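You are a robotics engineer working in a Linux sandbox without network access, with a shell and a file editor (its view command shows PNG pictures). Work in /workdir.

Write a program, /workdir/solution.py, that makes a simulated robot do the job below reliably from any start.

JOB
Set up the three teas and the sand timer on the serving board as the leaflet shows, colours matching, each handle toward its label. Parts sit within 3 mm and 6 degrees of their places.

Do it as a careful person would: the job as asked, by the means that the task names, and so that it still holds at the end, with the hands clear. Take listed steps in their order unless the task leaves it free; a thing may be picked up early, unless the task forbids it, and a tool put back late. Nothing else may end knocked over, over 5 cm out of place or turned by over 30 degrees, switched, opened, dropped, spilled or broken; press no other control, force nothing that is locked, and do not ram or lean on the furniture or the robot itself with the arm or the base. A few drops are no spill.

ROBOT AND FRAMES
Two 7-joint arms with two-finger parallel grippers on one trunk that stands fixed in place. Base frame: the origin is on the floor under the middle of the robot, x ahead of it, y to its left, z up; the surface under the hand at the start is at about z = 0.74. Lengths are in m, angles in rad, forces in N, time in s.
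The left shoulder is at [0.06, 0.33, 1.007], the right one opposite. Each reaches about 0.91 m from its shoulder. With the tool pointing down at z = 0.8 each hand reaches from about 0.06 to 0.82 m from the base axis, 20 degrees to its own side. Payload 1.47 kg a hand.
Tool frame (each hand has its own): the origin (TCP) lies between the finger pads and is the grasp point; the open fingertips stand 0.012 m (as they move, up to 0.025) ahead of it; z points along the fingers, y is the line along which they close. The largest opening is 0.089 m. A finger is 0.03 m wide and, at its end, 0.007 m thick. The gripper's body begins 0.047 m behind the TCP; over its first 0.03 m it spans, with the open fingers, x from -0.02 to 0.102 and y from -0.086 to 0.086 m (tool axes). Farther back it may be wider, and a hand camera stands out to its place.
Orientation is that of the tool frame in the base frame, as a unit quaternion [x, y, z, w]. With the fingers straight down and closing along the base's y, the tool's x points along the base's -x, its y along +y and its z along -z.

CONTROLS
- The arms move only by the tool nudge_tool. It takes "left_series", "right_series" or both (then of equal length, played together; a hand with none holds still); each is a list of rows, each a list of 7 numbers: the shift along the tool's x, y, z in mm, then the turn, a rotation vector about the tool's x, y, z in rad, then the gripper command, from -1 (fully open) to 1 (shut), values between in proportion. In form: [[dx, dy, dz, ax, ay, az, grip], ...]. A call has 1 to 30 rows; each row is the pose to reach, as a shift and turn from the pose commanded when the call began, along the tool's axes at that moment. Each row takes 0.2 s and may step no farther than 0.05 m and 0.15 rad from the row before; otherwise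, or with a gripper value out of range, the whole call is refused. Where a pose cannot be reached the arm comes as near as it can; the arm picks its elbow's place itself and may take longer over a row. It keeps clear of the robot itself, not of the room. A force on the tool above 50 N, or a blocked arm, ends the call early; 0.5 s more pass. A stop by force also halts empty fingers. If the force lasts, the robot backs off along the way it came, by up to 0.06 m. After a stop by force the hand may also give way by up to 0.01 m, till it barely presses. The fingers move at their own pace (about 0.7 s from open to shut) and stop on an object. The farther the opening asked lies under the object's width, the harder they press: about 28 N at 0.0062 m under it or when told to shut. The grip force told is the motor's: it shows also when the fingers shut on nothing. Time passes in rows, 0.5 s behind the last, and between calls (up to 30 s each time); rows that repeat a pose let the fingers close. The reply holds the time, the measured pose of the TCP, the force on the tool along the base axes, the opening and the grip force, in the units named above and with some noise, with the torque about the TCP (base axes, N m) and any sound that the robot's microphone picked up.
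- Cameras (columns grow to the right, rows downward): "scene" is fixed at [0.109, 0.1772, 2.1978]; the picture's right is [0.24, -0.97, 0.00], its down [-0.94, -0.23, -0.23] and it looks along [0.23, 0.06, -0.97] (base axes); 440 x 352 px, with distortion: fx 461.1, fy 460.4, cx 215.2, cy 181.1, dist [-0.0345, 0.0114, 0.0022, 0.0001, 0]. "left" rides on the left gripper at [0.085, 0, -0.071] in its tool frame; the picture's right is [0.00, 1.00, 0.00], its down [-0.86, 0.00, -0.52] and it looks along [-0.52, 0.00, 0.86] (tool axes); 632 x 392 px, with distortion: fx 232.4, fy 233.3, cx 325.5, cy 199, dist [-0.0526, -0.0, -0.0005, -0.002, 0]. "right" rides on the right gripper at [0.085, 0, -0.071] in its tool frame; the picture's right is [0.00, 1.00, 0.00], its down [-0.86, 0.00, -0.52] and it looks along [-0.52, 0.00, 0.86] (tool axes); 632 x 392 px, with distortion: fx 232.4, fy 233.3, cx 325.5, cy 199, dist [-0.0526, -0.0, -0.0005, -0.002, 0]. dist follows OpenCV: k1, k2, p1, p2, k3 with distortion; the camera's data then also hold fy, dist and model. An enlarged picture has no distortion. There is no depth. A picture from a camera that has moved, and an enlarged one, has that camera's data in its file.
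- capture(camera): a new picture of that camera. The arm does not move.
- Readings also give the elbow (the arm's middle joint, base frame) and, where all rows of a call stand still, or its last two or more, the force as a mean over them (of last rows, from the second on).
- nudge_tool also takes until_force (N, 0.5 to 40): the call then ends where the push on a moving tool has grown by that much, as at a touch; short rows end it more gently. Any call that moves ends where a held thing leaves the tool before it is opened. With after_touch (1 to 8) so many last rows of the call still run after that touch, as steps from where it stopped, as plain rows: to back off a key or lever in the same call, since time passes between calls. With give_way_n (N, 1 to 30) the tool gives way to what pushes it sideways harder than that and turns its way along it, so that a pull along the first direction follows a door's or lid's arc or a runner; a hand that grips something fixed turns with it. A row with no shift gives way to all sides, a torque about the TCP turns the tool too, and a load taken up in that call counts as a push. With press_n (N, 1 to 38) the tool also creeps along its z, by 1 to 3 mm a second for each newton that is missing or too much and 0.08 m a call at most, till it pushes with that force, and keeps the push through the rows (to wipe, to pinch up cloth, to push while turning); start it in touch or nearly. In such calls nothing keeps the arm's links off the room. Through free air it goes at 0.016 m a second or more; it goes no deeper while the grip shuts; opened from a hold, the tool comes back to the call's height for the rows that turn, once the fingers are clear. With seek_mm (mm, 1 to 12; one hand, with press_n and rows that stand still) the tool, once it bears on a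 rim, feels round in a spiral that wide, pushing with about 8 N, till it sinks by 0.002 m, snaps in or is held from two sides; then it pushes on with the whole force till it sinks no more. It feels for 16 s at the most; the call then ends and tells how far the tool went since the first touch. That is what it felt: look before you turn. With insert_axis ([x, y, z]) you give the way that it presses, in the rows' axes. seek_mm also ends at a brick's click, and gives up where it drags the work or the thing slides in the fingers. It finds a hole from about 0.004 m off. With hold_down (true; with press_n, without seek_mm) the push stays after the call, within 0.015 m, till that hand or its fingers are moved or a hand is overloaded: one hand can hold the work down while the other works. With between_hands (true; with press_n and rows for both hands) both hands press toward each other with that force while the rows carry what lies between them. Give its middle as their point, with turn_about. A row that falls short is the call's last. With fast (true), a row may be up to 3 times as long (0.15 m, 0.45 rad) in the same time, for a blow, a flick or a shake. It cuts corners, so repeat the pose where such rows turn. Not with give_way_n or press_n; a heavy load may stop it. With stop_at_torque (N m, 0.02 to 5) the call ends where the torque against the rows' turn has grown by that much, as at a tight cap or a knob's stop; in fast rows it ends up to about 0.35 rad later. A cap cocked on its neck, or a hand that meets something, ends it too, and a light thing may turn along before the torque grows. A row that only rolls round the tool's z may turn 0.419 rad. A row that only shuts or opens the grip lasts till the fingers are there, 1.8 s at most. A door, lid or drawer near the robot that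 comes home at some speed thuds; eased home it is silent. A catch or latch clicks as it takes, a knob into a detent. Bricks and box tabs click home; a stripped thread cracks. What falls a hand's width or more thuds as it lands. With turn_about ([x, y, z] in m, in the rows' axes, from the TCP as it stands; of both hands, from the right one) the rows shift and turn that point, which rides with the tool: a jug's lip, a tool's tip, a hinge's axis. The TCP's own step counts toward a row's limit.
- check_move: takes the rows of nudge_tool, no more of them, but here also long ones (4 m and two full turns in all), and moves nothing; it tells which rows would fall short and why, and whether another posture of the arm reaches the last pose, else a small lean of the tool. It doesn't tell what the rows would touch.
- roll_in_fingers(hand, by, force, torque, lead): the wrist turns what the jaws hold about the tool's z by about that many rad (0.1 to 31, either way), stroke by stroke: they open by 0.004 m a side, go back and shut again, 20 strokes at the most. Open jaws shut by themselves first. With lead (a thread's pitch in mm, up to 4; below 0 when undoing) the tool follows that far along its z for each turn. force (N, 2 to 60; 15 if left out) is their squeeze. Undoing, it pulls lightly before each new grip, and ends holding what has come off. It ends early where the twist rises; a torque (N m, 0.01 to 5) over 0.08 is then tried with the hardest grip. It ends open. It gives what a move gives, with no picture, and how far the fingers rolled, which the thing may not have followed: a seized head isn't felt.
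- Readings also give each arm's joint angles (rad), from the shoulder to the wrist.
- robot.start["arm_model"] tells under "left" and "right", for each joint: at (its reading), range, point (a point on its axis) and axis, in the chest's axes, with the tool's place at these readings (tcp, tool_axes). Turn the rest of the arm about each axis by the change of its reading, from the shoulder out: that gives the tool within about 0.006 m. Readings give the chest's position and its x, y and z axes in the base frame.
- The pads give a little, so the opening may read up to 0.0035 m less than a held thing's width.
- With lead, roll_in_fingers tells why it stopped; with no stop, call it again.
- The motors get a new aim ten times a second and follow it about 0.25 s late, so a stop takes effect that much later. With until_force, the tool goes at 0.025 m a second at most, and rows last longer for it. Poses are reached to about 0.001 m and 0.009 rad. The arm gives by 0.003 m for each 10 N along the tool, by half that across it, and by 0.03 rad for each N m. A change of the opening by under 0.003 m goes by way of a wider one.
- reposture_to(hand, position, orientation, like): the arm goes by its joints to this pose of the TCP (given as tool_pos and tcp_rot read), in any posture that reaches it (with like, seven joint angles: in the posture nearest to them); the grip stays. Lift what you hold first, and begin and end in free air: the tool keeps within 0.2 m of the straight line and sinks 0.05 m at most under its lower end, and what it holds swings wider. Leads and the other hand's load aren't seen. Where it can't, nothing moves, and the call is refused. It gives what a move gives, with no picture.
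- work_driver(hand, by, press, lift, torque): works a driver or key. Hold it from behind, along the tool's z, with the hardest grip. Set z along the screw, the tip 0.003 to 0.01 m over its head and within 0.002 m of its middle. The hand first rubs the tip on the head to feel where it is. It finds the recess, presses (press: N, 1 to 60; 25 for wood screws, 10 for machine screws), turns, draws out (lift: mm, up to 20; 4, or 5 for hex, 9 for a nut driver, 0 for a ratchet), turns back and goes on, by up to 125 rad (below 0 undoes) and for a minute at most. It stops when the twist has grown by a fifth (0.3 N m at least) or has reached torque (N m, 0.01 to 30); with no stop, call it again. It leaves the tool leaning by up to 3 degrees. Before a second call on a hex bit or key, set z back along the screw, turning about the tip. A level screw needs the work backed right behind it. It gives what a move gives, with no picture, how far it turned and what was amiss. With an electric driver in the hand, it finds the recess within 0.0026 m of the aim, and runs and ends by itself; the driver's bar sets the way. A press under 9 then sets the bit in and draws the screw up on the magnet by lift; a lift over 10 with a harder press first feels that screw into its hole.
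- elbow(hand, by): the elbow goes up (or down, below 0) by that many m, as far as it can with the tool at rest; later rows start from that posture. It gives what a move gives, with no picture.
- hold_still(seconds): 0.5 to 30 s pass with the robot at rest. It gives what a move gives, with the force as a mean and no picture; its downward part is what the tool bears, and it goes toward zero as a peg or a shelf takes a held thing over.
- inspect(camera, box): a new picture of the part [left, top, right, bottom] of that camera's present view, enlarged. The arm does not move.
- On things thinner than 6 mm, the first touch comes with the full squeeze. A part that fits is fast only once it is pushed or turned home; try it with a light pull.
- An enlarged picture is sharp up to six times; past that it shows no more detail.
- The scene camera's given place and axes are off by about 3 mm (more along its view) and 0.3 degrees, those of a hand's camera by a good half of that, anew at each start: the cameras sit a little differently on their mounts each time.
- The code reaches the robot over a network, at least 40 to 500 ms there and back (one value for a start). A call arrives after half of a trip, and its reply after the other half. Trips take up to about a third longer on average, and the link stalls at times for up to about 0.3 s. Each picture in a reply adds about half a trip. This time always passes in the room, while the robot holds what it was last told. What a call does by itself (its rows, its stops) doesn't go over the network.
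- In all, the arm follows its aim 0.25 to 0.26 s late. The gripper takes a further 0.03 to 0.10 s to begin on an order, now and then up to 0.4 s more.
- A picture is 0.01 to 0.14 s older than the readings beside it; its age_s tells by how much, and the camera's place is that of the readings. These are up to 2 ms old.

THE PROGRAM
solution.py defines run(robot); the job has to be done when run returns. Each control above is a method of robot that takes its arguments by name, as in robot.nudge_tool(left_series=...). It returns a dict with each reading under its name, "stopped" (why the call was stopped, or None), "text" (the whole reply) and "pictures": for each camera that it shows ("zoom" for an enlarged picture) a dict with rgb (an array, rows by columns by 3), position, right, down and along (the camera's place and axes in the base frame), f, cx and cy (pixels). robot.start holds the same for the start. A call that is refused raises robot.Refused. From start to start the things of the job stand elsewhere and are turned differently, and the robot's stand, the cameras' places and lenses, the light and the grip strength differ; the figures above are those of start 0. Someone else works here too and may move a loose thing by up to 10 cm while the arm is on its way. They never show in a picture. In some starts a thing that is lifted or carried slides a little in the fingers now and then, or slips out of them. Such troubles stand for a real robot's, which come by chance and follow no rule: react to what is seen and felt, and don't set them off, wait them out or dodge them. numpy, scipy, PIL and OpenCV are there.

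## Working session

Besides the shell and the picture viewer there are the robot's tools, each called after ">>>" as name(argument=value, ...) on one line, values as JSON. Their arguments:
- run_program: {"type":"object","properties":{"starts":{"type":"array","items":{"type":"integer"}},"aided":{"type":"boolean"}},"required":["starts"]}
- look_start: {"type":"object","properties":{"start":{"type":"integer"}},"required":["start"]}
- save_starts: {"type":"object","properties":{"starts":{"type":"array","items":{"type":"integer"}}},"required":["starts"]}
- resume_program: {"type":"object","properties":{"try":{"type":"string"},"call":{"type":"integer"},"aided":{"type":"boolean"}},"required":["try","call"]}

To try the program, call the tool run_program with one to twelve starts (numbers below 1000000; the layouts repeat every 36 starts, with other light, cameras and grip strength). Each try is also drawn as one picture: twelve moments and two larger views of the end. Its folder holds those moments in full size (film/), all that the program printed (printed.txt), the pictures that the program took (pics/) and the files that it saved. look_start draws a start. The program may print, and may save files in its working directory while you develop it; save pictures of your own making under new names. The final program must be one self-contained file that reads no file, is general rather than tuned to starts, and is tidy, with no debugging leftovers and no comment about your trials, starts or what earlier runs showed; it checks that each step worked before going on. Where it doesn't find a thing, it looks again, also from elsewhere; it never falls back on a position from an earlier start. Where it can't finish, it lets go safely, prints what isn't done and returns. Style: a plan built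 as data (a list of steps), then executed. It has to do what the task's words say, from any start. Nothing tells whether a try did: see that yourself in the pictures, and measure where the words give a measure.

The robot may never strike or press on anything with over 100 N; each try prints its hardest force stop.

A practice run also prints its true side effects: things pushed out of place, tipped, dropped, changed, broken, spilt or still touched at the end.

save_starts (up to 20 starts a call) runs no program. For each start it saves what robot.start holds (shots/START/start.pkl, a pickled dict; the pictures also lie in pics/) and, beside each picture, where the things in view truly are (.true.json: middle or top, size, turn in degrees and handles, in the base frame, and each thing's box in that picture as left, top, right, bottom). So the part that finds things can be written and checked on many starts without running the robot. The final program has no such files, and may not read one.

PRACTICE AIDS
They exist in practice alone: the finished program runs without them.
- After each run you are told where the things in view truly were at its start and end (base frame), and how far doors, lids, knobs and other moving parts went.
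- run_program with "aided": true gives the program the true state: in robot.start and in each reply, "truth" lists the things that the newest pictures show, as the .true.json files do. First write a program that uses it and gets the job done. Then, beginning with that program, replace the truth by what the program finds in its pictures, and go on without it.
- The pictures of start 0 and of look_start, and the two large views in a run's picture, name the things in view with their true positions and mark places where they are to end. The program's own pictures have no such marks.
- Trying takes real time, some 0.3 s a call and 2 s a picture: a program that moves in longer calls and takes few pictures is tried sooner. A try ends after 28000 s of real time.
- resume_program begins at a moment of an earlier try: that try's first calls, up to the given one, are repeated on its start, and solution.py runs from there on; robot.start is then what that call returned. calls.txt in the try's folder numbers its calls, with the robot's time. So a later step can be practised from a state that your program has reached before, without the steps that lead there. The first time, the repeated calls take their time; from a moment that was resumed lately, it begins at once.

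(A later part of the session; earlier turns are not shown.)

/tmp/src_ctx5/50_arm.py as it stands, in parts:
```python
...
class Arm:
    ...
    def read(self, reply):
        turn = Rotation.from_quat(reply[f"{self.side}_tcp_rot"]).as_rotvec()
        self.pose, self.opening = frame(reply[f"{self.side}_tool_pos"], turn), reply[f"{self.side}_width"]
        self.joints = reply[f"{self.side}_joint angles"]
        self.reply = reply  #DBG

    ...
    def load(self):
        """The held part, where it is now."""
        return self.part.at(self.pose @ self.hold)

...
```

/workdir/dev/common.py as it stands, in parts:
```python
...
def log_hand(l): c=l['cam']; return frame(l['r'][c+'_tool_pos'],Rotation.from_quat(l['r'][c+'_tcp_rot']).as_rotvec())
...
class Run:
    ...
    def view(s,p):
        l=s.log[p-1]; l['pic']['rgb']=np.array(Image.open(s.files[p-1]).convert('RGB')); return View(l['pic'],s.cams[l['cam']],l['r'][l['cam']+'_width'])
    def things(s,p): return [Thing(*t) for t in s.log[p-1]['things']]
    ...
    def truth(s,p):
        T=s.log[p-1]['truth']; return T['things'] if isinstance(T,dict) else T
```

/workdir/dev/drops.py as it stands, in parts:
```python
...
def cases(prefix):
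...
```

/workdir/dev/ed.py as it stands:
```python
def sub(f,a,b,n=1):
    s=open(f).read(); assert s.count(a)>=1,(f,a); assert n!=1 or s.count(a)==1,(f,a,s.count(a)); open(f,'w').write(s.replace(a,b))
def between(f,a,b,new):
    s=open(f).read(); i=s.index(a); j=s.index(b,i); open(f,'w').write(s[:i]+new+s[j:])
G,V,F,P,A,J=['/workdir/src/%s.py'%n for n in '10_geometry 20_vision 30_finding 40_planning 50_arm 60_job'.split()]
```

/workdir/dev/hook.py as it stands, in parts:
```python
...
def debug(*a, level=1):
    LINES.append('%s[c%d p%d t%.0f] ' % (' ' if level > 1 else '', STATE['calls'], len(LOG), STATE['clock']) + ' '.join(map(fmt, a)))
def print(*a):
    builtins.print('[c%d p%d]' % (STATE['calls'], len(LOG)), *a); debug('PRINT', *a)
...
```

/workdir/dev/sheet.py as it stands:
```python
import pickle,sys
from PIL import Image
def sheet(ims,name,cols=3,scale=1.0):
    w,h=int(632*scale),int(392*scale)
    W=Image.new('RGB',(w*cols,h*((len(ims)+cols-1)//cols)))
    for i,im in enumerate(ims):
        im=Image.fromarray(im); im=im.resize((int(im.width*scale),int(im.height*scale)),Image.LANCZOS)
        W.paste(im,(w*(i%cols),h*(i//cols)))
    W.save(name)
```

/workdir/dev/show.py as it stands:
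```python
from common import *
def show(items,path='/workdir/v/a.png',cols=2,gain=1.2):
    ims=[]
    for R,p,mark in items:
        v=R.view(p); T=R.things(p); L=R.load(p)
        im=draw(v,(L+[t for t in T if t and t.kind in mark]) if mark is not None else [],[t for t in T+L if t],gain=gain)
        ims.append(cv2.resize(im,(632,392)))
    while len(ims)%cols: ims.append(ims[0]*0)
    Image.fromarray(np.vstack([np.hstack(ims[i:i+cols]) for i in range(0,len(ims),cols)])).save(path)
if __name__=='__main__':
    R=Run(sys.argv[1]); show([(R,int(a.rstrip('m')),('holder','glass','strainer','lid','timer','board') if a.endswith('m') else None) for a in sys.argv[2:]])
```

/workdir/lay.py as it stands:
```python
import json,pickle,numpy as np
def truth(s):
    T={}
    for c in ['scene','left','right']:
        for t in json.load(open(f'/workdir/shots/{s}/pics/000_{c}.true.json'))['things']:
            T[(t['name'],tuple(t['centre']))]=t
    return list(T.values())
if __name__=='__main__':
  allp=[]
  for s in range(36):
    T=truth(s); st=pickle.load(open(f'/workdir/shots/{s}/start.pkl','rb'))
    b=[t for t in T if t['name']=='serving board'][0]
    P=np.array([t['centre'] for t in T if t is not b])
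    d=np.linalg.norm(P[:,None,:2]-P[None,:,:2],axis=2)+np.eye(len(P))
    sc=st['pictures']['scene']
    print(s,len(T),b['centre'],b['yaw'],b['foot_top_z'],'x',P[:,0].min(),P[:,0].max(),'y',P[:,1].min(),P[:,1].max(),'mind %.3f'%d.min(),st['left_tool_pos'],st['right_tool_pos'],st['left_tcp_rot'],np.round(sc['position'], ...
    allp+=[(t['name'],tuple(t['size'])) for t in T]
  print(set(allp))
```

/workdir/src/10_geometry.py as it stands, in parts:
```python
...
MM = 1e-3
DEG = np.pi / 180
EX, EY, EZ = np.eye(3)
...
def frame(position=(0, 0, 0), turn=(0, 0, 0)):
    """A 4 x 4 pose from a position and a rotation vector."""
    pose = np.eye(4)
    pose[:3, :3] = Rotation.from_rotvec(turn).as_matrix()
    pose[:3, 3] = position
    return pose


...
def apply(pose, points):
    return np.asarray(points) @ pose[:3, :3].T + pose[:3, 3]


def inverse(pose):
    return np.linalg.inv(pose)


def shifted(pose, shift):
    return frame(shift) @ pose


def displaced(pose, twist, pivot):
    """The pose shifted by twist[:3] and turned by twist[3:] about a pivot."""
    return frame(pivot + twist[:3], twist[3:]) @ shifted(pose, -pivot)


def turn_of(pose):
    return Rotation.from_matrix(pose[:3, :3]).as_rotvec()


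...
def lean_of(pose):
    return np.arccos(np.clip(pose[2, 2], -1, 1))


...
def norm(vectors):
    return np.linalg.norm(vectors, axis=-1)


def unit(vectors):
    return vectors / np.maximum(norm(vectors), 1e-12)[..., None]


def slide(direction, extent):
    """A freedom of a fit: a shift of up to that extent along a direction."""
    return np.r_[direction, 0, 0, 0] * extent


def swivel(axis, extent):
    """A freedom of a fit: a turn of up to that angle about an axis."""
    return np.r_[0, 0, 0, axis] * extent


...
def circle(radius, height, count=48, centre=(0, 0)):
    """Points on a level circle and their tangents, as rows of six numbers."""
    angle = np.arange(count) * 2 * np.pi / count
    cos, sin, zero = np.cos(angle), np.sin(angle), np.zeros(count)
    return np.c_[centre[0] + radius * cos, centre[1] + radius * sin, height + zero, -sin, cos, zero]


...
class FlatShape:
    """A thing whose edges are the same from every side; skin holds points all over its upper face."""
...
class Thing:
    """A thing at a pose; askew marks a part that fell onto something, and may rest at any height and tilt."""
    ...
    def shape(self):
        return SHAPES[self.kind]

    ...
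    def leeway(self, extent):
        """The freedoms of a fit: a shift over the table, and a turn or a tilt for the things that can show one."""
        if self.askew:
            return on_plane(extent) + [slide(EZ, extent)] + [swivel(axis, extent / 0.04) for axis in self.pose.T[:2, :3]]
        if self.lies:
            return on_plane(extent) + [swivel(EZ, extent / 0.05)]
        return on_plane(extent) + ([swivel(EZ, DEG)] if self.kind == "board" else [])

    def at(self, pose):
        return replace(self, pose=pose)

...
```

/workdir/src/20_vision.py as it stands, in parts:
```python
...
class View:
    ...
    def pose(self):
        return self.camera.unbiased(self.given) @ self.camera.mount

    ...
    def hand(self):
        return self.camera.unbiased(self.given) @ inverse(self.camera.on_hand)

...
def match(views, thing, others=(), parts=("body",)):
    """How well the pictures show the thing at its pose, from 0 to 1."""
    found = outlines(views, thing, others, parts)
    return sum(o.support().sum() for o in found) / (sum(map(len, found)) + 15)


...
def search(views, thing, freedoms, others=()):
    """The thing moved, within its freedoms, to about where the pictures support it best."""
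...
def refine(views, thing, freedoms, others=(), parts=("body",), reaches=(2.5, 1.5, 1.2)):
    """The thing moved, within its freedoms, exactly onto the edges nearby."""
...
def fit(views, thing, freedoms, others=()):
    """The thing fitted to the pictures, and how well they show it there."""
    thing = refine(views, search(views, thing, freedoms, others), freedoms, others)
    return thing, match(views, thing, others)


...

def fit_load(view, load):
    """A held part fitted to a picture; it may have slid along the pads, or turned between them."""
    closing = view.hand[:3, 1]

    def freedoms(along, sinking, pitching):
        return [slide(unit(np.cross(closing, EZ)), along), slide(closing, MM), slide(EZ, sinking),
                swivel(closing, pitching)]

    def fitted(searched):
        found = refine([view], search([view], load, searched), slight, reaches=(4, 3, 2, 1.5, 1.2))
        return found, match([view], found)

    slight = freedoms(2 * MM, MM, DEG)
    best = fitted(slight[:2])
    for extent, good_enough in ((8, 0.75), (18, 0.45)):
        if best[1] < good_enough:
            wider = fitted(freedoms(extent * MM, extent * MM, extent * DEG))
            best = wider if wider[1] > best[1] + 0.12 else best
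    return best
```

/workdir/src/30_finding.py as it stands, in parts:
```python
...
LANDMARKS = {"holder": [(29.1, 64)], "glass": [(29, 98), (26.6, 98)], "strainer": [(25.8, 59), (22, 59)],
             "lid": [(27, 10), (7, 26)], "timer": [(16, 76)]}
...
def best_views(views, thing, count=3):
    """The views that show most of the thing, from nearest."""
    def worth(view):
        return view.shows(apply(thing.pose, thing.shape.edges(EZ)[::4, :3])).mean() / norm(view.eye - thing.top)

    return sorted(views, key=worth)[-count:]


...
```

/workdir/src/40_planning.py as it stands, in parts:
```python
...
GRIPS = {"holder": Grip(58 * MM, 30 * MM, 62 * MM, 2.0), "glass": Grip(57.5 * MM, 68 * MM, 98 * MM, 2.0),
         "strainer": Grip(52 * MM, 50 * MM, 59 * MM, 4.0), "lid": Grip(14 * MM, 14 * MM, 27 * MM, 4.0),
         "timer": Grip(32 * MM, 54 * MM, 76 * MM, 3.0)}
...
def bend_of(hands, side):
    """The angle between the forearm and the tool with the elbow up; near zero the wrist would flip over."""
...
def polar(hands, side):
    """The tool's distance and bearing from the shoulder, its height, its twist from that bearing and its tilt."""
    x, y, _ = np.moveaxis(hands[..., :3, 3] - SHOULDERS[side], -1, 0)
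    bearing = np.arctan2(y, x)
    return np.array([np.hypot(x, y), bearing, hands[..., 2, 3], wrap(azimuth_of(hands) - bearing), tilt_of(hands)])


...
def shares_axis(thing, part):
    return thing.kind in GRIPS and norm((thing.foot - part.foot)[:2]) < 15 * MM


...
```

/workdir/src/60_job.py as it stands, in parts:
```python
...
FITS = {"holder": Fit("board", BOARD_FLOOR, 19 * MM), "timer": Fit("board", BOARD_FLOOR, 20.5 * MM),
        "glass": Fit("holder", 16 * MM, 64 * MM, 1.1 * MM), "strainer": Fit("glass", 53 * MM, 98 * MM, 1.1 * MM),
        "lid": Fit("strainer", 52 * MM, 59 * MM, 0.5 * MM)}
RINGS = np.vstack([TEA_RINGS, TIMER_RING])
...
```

```bash
cd /workdir/runs && grep -n "c29[0-9] \|c30[01] " -A3 021_start62/debug.txt | cut -c1-200 | head -30; sed -n 286,303p 021_start62/calls.txt; grep cand 021_start62/debug.txt | head -17 | cut -c1-100; cd ../dev; python - <<'E'
from show import *
R=Run('021_start62'); Q=Run('021_start89')
show([(R,56,('holder','board')),(R,28,None),(Q,33,('holder',)),(Q,151,('strainer',))])
for p in (149,150,151): l=Q.log[p-1]; h=log_hand(l); print(l['r']['left_joint angles'],polar(h,'left'),bend_of(h,'left')/DEG)
m=pickle.load(open(glob.glob('/workdir/shots/*/start.pkl')[0],'rb'))['arm_model']['left']; print([j['range'] for j in (m['joints'] if isinstance(m,dict) else m)])
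E
```

```text
59: [c296 p56 t452]       board moved [ 0.46 -0.38] score 0.66 share 0.71
60: [c296 p56 t452]       board moved [0.08 0.01] score 0.66 share 0.71
61:[c299 p56 t457] STOP None 0.01969097259766939 0.030145529551918546 [0.843, 0.855, -0.152, 1.182, 0.019, 0.939, 0.628] clock: 456.6
62-left_tool_pos: [0.2957, 0.5794, 1.1497]
63-left_tcp_rot: [0.992, 0.002, 0.129, -0.002]
64-left_contact_force: [-1.0, -0.3, -0.3]
--
70:[c299 p56 t457] PRINT holder on ring 2: the right arm was stopped on its way
71:[c301 p56 t460] STOP None 0.018733504234978104 0.029879144333205484 [0.843, 0.824, -0.152, 1.105, 0.01, 1.075, 0.625] clock: 459.9
72-left_tool_pos: [0.2962, 0.5795, 1.1495]
73-left_tcp_rot: [0.992, 0.002, 0.129, -0.002]
74-left_contact_force: [-0.1, -0.3, 0.2]
--
80:[c301 p56 t460] PRINT the right arm was stopped on its way
81- [c309 p57 t470]       black strainer moved [ 0.928 -0.616] score 0.71 share 0.76
82- [c309 p57 t470]       timer moved [ 0.839 -0.366] score 0.77 share 1.00
83-[c310 p58 t470]    in hand w 0.0569 [-3.42  0.28 17.11] pitch 2.0 0.49
286 440.9 s nudge_tool
287 441.1 s inspect
288 442.2 s check_move
289 444.1 s nudge_tool
290 444.2 s check_move
291 446.7 s nudge_tool
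292 446.9 s check_move
293 449.4 s nudge_tool
294 449.6 s check_move
295 451.5 s nudge_tool
296 451.7 s inspect
297 452.5 s check_move
298 454.0 s nudge_tool
299 456.6 s nudge_tool
300 457.9 s nudge_tool
301 459.9 s nudge_tool
302 461.1 s nudge_tool
303 462.5 s nudge_tool
 [c190 p36 t305]       cand [0.605 0.164 0.769] lean 17 score 0.22 True
 [c190 p36 t305]       cand [0.595 0.169 0.789] lean 0 score 0.39 True
 [c190 p36 t305]       cand [0.548 0.133 0.79 ] lean 24 score 0.13 True
 [c190 p36 t305]       cand [0.863 0.476 0.784] lean 18 score 0.05 True
 [c363 p66 t552]       cand [0.604 0.164 0.768] lean 17 score 0.22 True
 [c363 p66 t552]       cand [0.595 0.169 0.791] lean 1 score 0.39 True
 [c363 p66 t552]       cand [ 0.416 -0.327  0.767] lean 10 score 0.16 True
 [c363 p66 t552]       cand [ 0.417 -0.329  0.777] lean 6 score 0.11 True
 [c532 p96 t804]       cand [0.605 0.163 0.768] lean 16 score 0.23 True
 [c532 p96 t804]       cand [0.594 0.169 0.789] lean 0 score 0.39 True
 [c532 p96 t804]       cand [0.385 0.14  0.788] lean 17 score 0.16 True
 [c532 p96 t804]       cand [0.385 0.193 0.786] lean 11 score 0.23 True
 [c691 p126 t1035]       cand [0.599 0.051 0.8  ] lean 4 score 0.02 True
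 [c691 p126 t1035]       cand [0.594 0.17  0.789] lean 1 score 0.39 True
 [c691 p126 t1035]       cand [0.388 0.176 0.774] lean 20 score 0.23 True
 [c691 p126 t1035]       cand [0.386 0.146 0.784] lean 20 score 0.18 True
 [c949 p177 t1427]       cand [0.591 0.234 0.842] lean 25 score 0.02 True
[-0.314, 0.028, 0.07, 2.735, -0.709, -0.431, 0.351] [ 0.466   0.0026  0.8791 -0.1698  0.7582] 23.411468691606473
[-0.19, 0.358, 0.031, 2.733, -0.333, -0.709, 0.012] [ 0.4651  0.0028  0.7985 -0.1634  0.7586] 40.21966763891955
[-0.351, -0.01, 0.072, 2.705, -0.885, -0.398, 0.511] [ 0.4657 -0.0002  0.892  -0.1685  0.7585] 20.760369806753836Traceback (most recent call last):
  File "<stdin>", line 5, in <module>
KeyError: 'joints'
```

View /workdir/v/a.png

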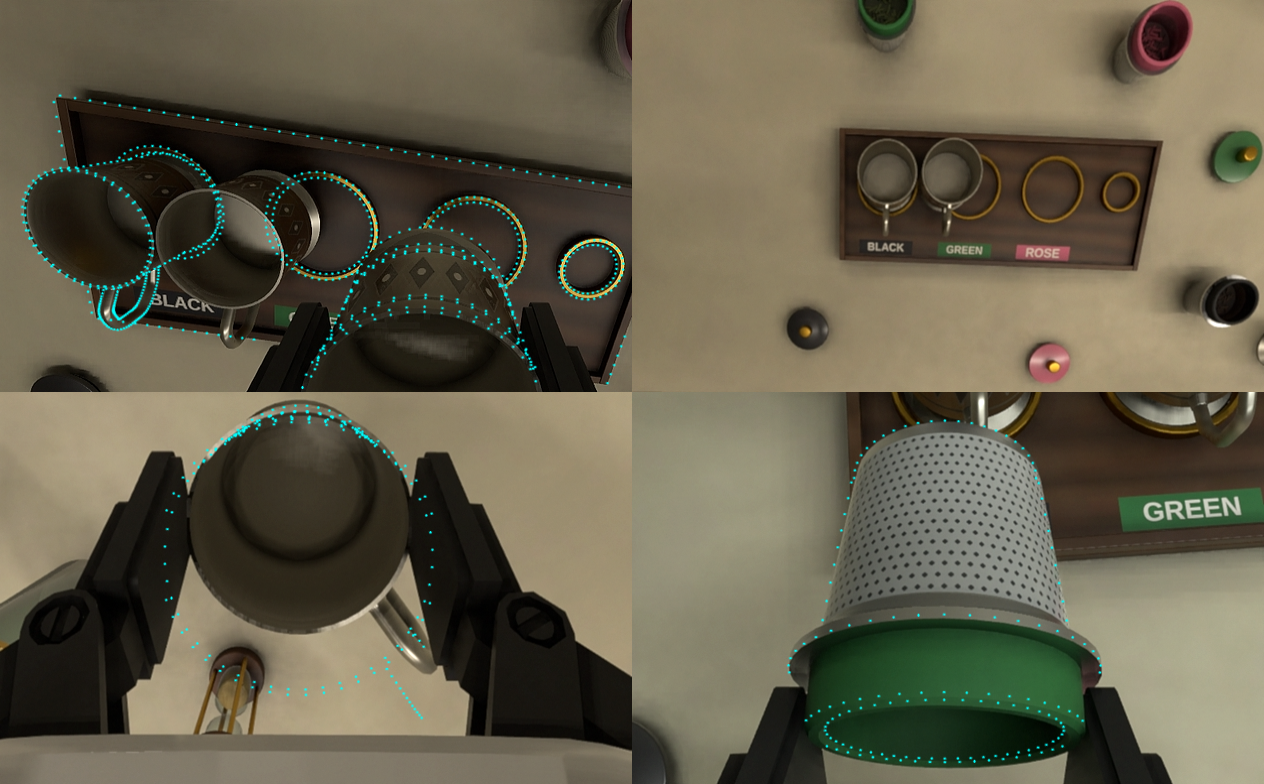

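```bash
cd /workdir/dev && export OMP_NUM_THREADS=1 && cat > t25.py <<'E'
# in-hand fit under synthetic slides: the believed pose is displaced from the known good one
from common import *
import re
from multiprocessing import Pool
def items():
    out=[]
    for r in ('016_start32','016_start5','017_start39','017_start47','017_start55','017_start60'):
        d=glob.glob(f'/workdir/runs/{r}')[0]
        ps=[int(re.search(r' p(\d+)',l)[1]) for l in open(d+'/debug.txt') if 'in hand w' in l]
        out.append((r,ps[::2] if r[-1] in '297' else ps[1::2]))
    return out
def work(item):
    r,ps=item; R=Run(r); res=[]; rng=np.random.default_rng(1)
    for p in ps:
        v=R.view(p); good,s0=fit_load(v,R.load(p)[0]); room=GRIPS[good.kind].high-GRIPS[good.kind].low
        for sink,pitch in ((0,0),(rng.uniform(3,8)*MM,rng.uniform(-4,4)),(rng.uniform(.5,.95)*room,rng.uniform(-3,3))):
            g=good.at(shifted(displaced(good.pose,swivel(v.hand[:3,1],pitch*DEG),v.hand[:3,3]),EZ*sink)); t=time.time()
            f,s=fit_load(v,g); res.append((r,p,good.kind,sink/MM,pitch,norm(f.foot-good.foot)/MM,norm(f.top-good.top)/MM,s,s0,time.time()-t))
    return res
if __name__=='__main__':
    R=Run('021_start89')
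    for p in (33,35,37,39):
        v=R.view(p); L=R.load(p)[0]; f,s=fit_load(v,L); print(p,(f.foot-L.foot)/MM,'%.2f'%s,'lean %.1f'%(lean_of(f.pose)/DEG))
    res=sum(Pool(2).map(work,items()),[])
    for kind in GRIPS:
        for i,name in enumerate(('none','small','big')):
            x=np.array([r[5:] for r in res[i::3] if r[2]==kind]); print(kind,name,'n',len(x),'foot err med %.1f p90 %.1f'%(np.median(x[:,0]),np.percentile(x[:,0],90)),'bad',int((x[:,0]>4).sum()),'score min %.2f med %.2f'%(x[:,2].min(),np.median(x[:,2])),'bad scores',x[x[:,0]>4][:,2].round(2),'t %.1f'%x[:,4].mean())
E
time python t25.py
```

```text
33 [ 0.3334  0.3325 -0.0098] 0.46 lean 0.0
35 [-0.0076 -0.1504  0.0176] 0.52 lean 0.4
37 [ 0.0835 -0.103   0.0278] 0.51 lean 0.6
39 [-0.7779 -0.1683 -0.0109] 0.50 lean 0.2
holder none n 19 foot err med 0.0 p90 0.1 bad 0 score min 0.51 med 0.65 bad scores [] t 0.4
holder small n 19 foot err med 0.1 p90 0.2 bad 0 score min 0.51 med 0.65 bad scores [] t 0.4
holder big n 19 foot err med 0.1 p90 24.4 bad 3 score min 0.35 med 0.65 bad scores [0.36 0.35 0.56] t 0.7
glass none n 18 foot err med 0.0 p90 0.1 bad 0 score min 0.59 med 0.75 bad scores [] t 0.2
glass small n 18 foot err med 0.1 p90 1.3 bad 2 score min 0.60 med 0.74 bad scores [0.68 0.72] t 0.3
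glass big n 18 foot err med 0.1 p90 17.4 bad 7 score min 0.39 med 0.68 bad scores [0.48 0.45 0.39 0.46 0.46 0.46 0.54] t 0.4
strainer none n 18 foot err med 0.0 p90 0.1 bad 0 score min 0.50 med 0.65 bad scores [] t 0.2
strainer small n 18 foot err med 0.1 p90 1.1 bad 1 score min 0.29 med 0.66 bad scores [0.29] t 0.3
strainer big n 18 foot err med 0.1 p90 4.0 bad 2 score min 0.26 med 0.63 bad scores [0.53 0.26] t 0.3
lid none n 18 foot err med 0.1 p90 0.1 bad 0 score min 0.56 med 0.60 bad scores [] t 0.2
lid small n 18 foot err med 0.8 p90 2.3 bad 0 score min 0.50 med 0.59 bad scores [] t 0.2
lid big n 18 foot err med 1.2 p90 2.1 bad 0 score min 0.51 med 0.58 bad scores [] t 0.2
timer none n 7 foot err med 0.1 p90 0.1 bad 0 score min 0.51 med 0.59 bad scores [] t 0.2
timer small n 7 foot err med 4.5 p90 15.8 bad 4 score min 0.48 med 0.59 bad scores [0.48 0.49 0.68 0.52] t 0.2
timer big n 7 foot err med 6.8 p90 15.9 bad 6 score min 0.46 med 0.50 bad scores [0.47 0.46 0.5  0.5  0.52 0.52] t 0.2
real	0m54.499s
user	1m37.119s
sys	0m2.607s
```

```bash
cd /workdir/dev && export OMP_NUM_THREADS=1 && python - <<'E'
from ed import *
s=open(V).read(); i=s.index('def fit_load')
open(V,'w').write(s[:i]+'''def fit_load(view, load):
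    """A held part fitted to a picture; it may have slid along the pads, or turned between them."""
    closing = view.hand[:3, 1]

    def freedoms(along, sinking, pitching):
        return [slide(unit(np.cross(closing, EZ)), along), slide(closing, MM), slide(EZ, sinking),
                swivel(closing, pitching)]

    def fitted(guess, searched):
        found = refine([view], search([view], guess, searched), slight, reaches=(4, 3, 2, 1.5, 1.2))
        return found, match([view], found)

    slight = freedoms(2 * MM, MM, DEG)
    best = fitted(load, slight[:2])
    if best[1] < 0.75:
        guesses = [load.at(shifted(load.pose, -EZ * sunk * MM)) for sunk in range(-4, 33, 4)]
        slid = max((fitted(guess, freedoms(5 * MM, 3 * MM, 7 * DEG)) for guess in guesses), key=lambda pair: pair[1])
        best = slid if slid[1] > best[1] + 0.08 else best
    return best
''')
E
sed -i "s/'t %.1f'%x\[:,4\].mean())/'t %.1f'%x[:,4].mean(),'top',x[x[:,0]>4][:,1].round(1),'s0',x[x[:,0]>4][:,3].round(2))/" t25.py; time python t25.py
```

```text
33 [  1.0936   1.1742 -23.2125] 0.71 lean 0.5
35 [ -0.6666  -0.0811 -23.8942] 0.74 lean 1.4
37 [ -0.4914  -2.6187 -24.1189] 0.74 lean 3.4
39 [  0.6938  -0.0377 -23.4027] 0.78 lean 1.3
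holder none n 19 foot err med 0.0 p90 0.1 bad 0 score min 0.51 med 0.65 bad scores [] t 2.0 top [] s0 []
holder small n 19 foot err med 0.1 p90 0.1 bad 0 score min 0.51 med 0.65 bad scores [] t 2.2 top [] s0 []
holder big n 19 foot err med 0.1 p90 0.1 bad 0 score min 0.51 med 0.65 bad scores [] t 2.1 top [] s0 []
glass none n 18 foot err med 0.0 p90 0.1 bad 0 score min 0.59 med 0.75 bad scores [] t 0.8 top [] s0 []
glass small n 18 foot err med 0.1 p90 0.7 bad 1 score min 0.59 med 0.75 bad scores [0.72] t 1.5 top [0.6] s0 [0.69]
glass big n 18 foot err med 0.1 p90 0.6 bad 1 score min 0.60 med 0.75 bad scores [0.71] t 1.6 top [0.5] s0 [0.69]
strainer none n 18 foot err med 0.0 p90 0.1 bad 0 score min 0.50 med 0.65 bad scores [] t 1.4 top [] s0 []
strainer small n 18 foot err med 0.1 p90 1.0 bad 0 score min 0.51 med 0.66 bad scores [] t 1.7 top [] s0 []
strainer big n 18 foot err med 0.1 p90 1.0 bad 0 score min 0.51 med 0.66 bad scores [] t 1.7 top [] s0 []
lid none n 18 foot err med 0.1 p90 0.1 bad 0 score min 0.56 med 0.60 bad scores [] t 1.2 top [] s0 []
lid small n 18 foot err med 0.1 p90 1.2 bad 0 score min 0.57 med 0.60 bad scores [] t 1.2 top [] s0 []
lid big n 18 foot err med 0.5 p90 1.8 bad 0 score min 0.53 med 0.60 bad scores [] t 1.1 top [] s0 []
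timer none n 7 foot err med 0.1 p90 0.1 bad 0 score min 0.51 med 0.59 bad scores [] t 1.4 top [] s0 []
timer small n 7 foot err med 0.5 p90 2.6 bad 1 score min 0.52 med 0.59 bad scores [0.68] t 1.5 top [0.7] s0 [0.62]
timer big n 7 foot err med 0.6 p90 2.5 bad 1 score min 0.52 med 0.59 bad scores [0.68] t 1.3 top [0.8] s0 [0.62]
real	4m21.654s
user	8m4.514s
sys	0m5.310s
```

```bash
cd /workdir/dev && export OMP_NUM_THREADS=1 && cat > t26.py <<'E'
from common import *
import re
from multiprocessing import Pool
NAMES = {'holder': 'glass holder', 'glass': 'tea glass', 'timer': 'sand timer'}
def work(d):
    R=Run(d.split('/')[-1]); res=[]
    for p in [int(re.search(r' p(\d+)',l)[1]) for l in open(d+'/debug.txt') if 'in hand w' in l]:
        view=R.view(p); load=R.load(p)[0]; closing=view.hand[:3,1]
        def freedoms(along, sinking, pitching): return [slide(unit(np.cross(closing, EZ)), along), slide(closing, MM), slide(EZ, sinking), swivel(closing, pitching)]
        def fitted(guess, searched):
            found = refine([view], search([view], guess, searched), slight, reaches=(4, 3, 2, 1.5, 1.2)); return found, match([view], found)
        slight = freedoms(2 * MM, MM, DEG); C=[fitted(load,slight[:2])]
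        if C[0][1]<.75: C+=[fitted(load.at(shifted(load.pose,-EZ*s*MM)),freedoms(5*MM,3*MM,7*DEG)) for s in range(-4,33,4)]
        name=NAMES.get(load.kind) or f"{load.colour} strainer"+(' lid' if load.kind=='lid' else '')
        T=[t for t in R.truth(p) if t['name']==name]
        if not T: continue
        t=min(T,key=lambda t:norm(t['centre']-load.middle))
        res.append((d[-12:],p,load.kind,[(s,norm(apply(f.pose,[0,-.0153*(f.kind=='holder'),f.shape.height/2])-t['centre'])/MM,abs(turn_of(f.pose@inverse(load.pose))@closing)/DEG,(load.top-f.top)[2]/MM) for f,s in C]))
    return res
if __name__=='__main__':
    pickle.dump(sum(Pool(2).map(work,sorted(glob.glob('/workdir/runs/017*')+glob.glob('/workdir/runs/016*')),1),[]),open('/tmp/t26.pkl','wb'))
E
time timeout 570 python t26.py
```

```text
real	6m35.066s
user	12m13.670s
sys	0m10.284s
```

```bash
cd /workdir/dev && python - <<'E'
import pickle,numpy as np
R=pickle.load(open('/tmp/t26.pkl','rb')); print(len(R))
for m,k in ((.12,0),(.08,0),(.05,0),(.05,.01),(.03,.01)):
    ch=[]
    for d,p,kind,C in R:
        b=max(C[1:],key=lambda c:c[0]-k*c[2],default=None)
        if b and b[0]-k*b[2]>C[0][0]+m: ch.append((d[-2:],p,kind,'%.2f>%.2f e %.1f>%.1f pitch %.1f sink %.1f'%(C[0][0],b[0],C[0][1],b[1],b[2],b[3]),b[1]-C[0][1]))
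    print(m,k,len(ch),'worse',sum(c[-1]>.7 for c in ch),'better',sum(c[-1]<-.7 for c in ch))
    if (m,k)==(.05,0): 
        for c in ch: print('   ',*c[:-1])
print([(d[-2:],p,k,round(float(C[0][1]),1),round(float(C[0][0]),2)) for d,p,k,C in R if C[0][1]>2])
E
```

```text
545
0.12 0 1 worse 0 better 1
0.08 0 4 worse 1 better 3
0.05 0 9 worse 6 better 3
    10 21 holder 0.55>0.66 e 2.1>1.3 pitch 0.3 sink 1.9
    16 79 lid 0.51>0.59 e 1.2>3.2 pitch 4.2 sink 2.8
    16 85 lid 0.46>0.52 e 1.3>3.0 pitch 4.8 sink 3.1
    20 97 timer 0.60>0.67 e 0.6>3.8 pitch 4.8 sink -1.7
    32 26 holder 0.53>0.63 e 1.5>0.6 pitch 0.5 sink 1.5
    t8 99 timer 0.56>0.65 e 0.4>1.2 pitch 1.9 sink -0.7
    54 31 holder 0.42>0.63 e 4.9>1.1 pitch 1.2 sink 3.5
    55 93 timer 0.62>0.68 e 0.6>2.3 pitch 4.1 sink -0.4
    59 79 lid 0.46>0.53 e 1.5>3.2 pitch 2.9 sink 2.5
0.05 0.01 4 worse 1 better 3
0.03 0.01 8 worse 3 better 3
[('10', 21, 'holder', 2.1, 0.55), ('54', 31, 'holder', 4.9, 0.42)]
```

```bash
cd /workdir/dev && export OMP_NUM_THREADS=1 && python - <<'E'
from ed import *
sub(V,'''    slight = freedoms(2 * MM, MM, DEG)
    best = fitted(load, slight[:2])
    if best[1] < 0.75:
        guesses = [load.at(shifted(load.pose, -EZ * sunk * MM)) for sunk in range(-4, 33, 4)]
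        slid = max((fitted(guess, freedoms(5 * MM, 3 * MM, 7 * DEG)) for guess in guesses), key=lambda pair: pair[1])
        best = slid if slid[1] > best[1] + 0.08 else best
    return best
''','''    def credit(found, score):
        return score - 0.05 - 0.01 * lean_of(found.pose @ inverse(load.pose)) / DEG

    slight = freedoms(2 * MM, MM, DEG)
    kept = fitted(load, slight[:2])
    if kept[1] > 0.72:
        return kept
    guesses = [load.at(shifted(load.pose, -EZ * sunk * MM)) for sunk in range(-4, 33, 4)]
    slid = max((fitted(guess, freedoms(5 * MM, 3 * MM, 7 * DEG)) for guess in guesses), key=lambda pair: credit(*pair))
    return slid if credit(*slid) > kept[1] else kept
''')
E
cat > t27.py <<'E'
from common import *
from drops import cases
NAMES = {'holder': 'glass holder', 'glass': 'tea glass', 'timer': 'sand timer'}
for d,p,kind,col,ring,mode,t,b,rest in cases('021'):
    if kind in('holder','timer'): continue
    R=Run(d.split('/')[-1]); known=R.things(p+2); board=known[0]
    near=[R.view(p+1),R.view(p+2)]; over=[R.view(i) for i in range(p+3,p+11)] if 'seek fallen' in ''.join(rest[:60]) and p+11<len(R.log) and R.log[p+9]['cam']=='right' and R.log[p+2]['cam']=='left' else None
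    for rg in range(3):
        z={'glass':.028,'strainer':.081,'lid':.133}[kind]; g=Thing(kind,board.pose@frame((*RINGS[rg],z)),col,True)
        on=[x.kind for x in known if shares_axis(x,g)]
        if FITS[kind].below not in on or kind in on: continue
        there=norm(g.middle-t['centre'])<.012; s='%s %s %s tilt %d'%(d[-2:],kind,'IN ' if there else 'out',t['tilt']*there)
        for views in (near,over and best_views(over,g)):
            if not views: continue
            f,sc=fit(views,search(views,g,g.leeway(10*MM),known),g.leeway(4*MM),known)
            rims=[match(views,type('T',(Thing,),dict(shape=FlatShape(None,circle(r*MM,h*MM))))(kind,f.pose),known) for r,h in LANDMARKS[kind]]
            s+=' | %.2f dz %4.1f lean %2.0f rims %s %s'%(sc,(f.middle-g.middle)[2]/MM,lean_of(f.pose)/DEG,np.round(rims,2),'err %.1f'%(norm(f.middle-t['centre'])/MM) if there else '')
        print(s)
E
python t27.py | sort -k2,3
```

```text
73 glass IN  tilt 0 | 0.71 dz  0.1 lean  6 rims [0.64 0.69] err 4.1 | 0.79 dz -1.3 lean  3 rims [0.79 0.78] err 2.9
89 glass IN  tilt 0 | 0.70 dz  3.5 lean  2 rims [0.63 0.7 ] err 4.5 | 0.76 dz -1.7 lean  5 rims [0.76 0.76] err 4.7
63 glass out tilt 0 | 0.00 dz  0.0 lean  0 rims [0. 0.]  | 0.31 dz -8.0 lean 16 rims [0.34 0.34] 
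63 glass out tilt 0 | 0.00 dz  0.0 lean  0 rims [0. 0.]  | 0.31 dz -8.8 lean 15 rims [0.34 0.33] 
63 glass out tilt 0 | 0.00 dz  0.0 lean  0 rims [0. 0.]  | 0.32 dz  1.8 lean 16 rims [0.16 0.3 ] 
63 glass out tilt 0 | 0.00 dz  0.0 lean  0 rims [0. 0.]  | 0.36 dz -7.4 lean 14 rims [0.21 0.25] 
63 glass out tilt 0 | 0.33 dz  0.1 lean  8 rims [0.21 0.24]  | 0.45 dz -4.2 lean 19 rims [0.41 0.34] 
63 glass out tilt 0 | 0.51 dz -17.0 lean  8 rims [0.38 0.46]  | 0.32 dz  0.9 lean 16 rims [0.18 0.29] 
64 glass out tilt 0 | 0.43 dz -3.8 lean  3 rims [0.38 0.34]  | 0.22 dz -11.1 lean 11 rims [0.08 0.08] 
64 glass out tilt 0 | 0.45 dz -11.5 lean  4 rims [0.36 0.33]  | 0.42 dz -6.3 lean  7 rims [0.4  0.41] 
64 glass out tilt 0 | 0.60 dz -18.5 lean  4 rims [0.5  0.57]  | 0.25 dz  3.4 lean 19 rims [0.15 0.19] 
65 glass out tilt 0 | 0.00 dz  0.0 lean  0 rims [0. 0.] 
65 glass out tilt 0 | 0.41 dz  7.2 lean 13 rims [0.18 0.14] 
65 glass out tilt 0 | 0.47 dz -11.6 lean 12 rims [0.42 0.43] 
72 glass out tilt 0 | 0.00 dz  0.0 lean  0 rims [0. 0.] 
72 glass out tilt 0 | 0.00 dz  0.0 lean  0 rims [0. 0.] 
73 glass out tilt 0 | 0.47 dz  7.2 lean 13 rims [0.34 0.34]  | 0.33 dz -20.3 lean  5 rims [0.17 0.23] 
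73 glass out tilt 0 | 0.58 dz -15.3 lean 17 rims [0.51 0.51]  | 0.21 dz -11.4 lean 12 rims [0.05 0.02] 
78 glass out tilt 0 | 0.50 dz -4.6 lean  6 rims [0.4  0.42]  | 0.37 dz -3.7 lean 12 rims [0.24 0.32] 
78 glass out tilt 0 | 0.55 dz -15.0 lean  7 rims [0.35 0.51]  | 0.39 dz -0.8 lean 19 rims [0.26 0.29] 
89 glass out tilt 0 | 0.45 dz  0.7 lean 13 rims [0.3  0.26]  | 0.58 dz -9.6 lean  2 rims [0.41 0.55] 
89 glass out tilt 0 | 0.58 dz -14.6 lean 17 rims [0.49 0.52]  | 0.52 dz -10.4 lean  5 rims [0.37 0.47] 
62 lid IN  tilt 0 | 0.89 dz -0.5 lean  1 rims [0.84 0.8 ] err 0.6 | 0.87 dz -0.4 lean  1 rims [0.83 0.8 ] err 0.3
65 lid IN  tilt 0 | 0.87 dz  0.1 lean  1 rims [0.81 0.82] err 1.0 | 0.86 dz -0.6 lean  1 rims [0.83 0.8 ] err 0.6
72 lid IN  tilt 0 | 0.71 dz  0.8 lean  1 rims [0.65 0.83] err 1.6 | 0.76 dz  0.0 lean  1 rims [0.71 0.82] err 1.0
73 lid IN  tilt 15 | 0.84 dz  8.2 lean  9 rims [0.78 0.8 ] err 4.3 | 0.85 dz  4.7 lean 15 rims [0.8 0.8] err 0.2
78 lid IN  tilt 11 | 0.84 dz  3.9 lean 11 rims [0.79 0.77] err 0.8 | 0.80 dz  4.6 lean  9 rims [0.75 0.73] err 0.6
63 lid out tilt 0 | 0.70 dz -4.6 lean  8 rims [0.82 0.18]  | 0.62 dz -9.7 lean  8 rims [0.83 0.11] 
72 lid out tilt 0 | 0.60 dz -11.8 lean 13 rims [0.74 0.24]  | 0.72 dz -1.3 lean  9 rims [0.77 0.15] 
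63 strainer IN  tilt 0 | 0.89 dz -0.5 lean  1 rims [0.83 0.84] err 0.6 | 0.87 dz  0.7 lean  2 rims [0.79 0.8 ] err 1.6
64 strainer IN  tilt 0 | 0.87 dz -0.3 lean  2 rims [0.84 0.85] err 0.8 | 0.89 dz -0.1 lean  1 rims [0.86 0.88] err 0.6
65 strainer IN  tilt 0 | 0.89 dz -0.1 lean  4 rims [0.84 0.85] err 2.0 | 0.87 dz -0.7 lean  1 rims [0.83 0.85] err 0.5
72 strainer IN  tilt 0 | 0.88 dz  0.1 lean  1 rims [0.85 0.85] err 0.7 | 0.89 dz -0.4 lean  0 rims [0.85 0.87] err 0.5
78 strainer IN  tilt 0 | 0.80 dz -0.4 lean  2 rims [0.7 0.8] err 0.6 | 0.82 dz -1.5 lean  1 rims [0.71 0.77] err 1.1
62 strainer out tilt 0 | 0.54 dz -2.6 lean 17 rims [0.53 0.33]  | 0.50 dz -5.8 lean 12 rims [0.51 0.38] 
62 strainer out tilt 0 | 0.58 dz -2.1 lean 16 rims [0.66 0.38]  | 0.54 dz -2.4 lean 14 rims [0.54 0.34] 
63 strainer out tilt 0 | 0.57 dz -1.9 lean 10 rims [0.59 0.4 ]  | 0.55 dz -5.6 lean 17 rims [0.52 0.44] 
64 strainer out tilt 0 | 0.42 dz -13.4 lean 16 rims [0.31 0.36]  | 0.34 dz -15.4 lean  7 rims [0.37 0.3 ] 
73 strainer out tilt 0 | 0.59 dz -1.3 lean 18 rims [0.67 0.37]  | 0.55 dz -5.8 lean 16 rims [0.57 0.38] 
73 strainer out tilt 0 | 0.59 dz -2.2 lean  9 rims [0.67 0.32]  | 0.55 dz -6.3 lean 15 rims [0.55 0.38] 
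78 strainer out tilt 0 | 0.58 dz -3.0 lean 15 rims [0.7 0.4]  | 0.60 dz -6.3 lean 11 rims [0.62 0.41] 
89 strainer out tilt 0 | 0.58 dz  4.2 lean  9 rims [0.65 0.36]  | 0.63 dz -4.8 lean 18 rims [0.62 0.46] 
89 strainer out tilt 0 | 0.62 dz -0.6 lean 10 rims [0.69 0.33]  | 0.58 dz -4.9 lean 18 rims [0.53 0.41] 
```

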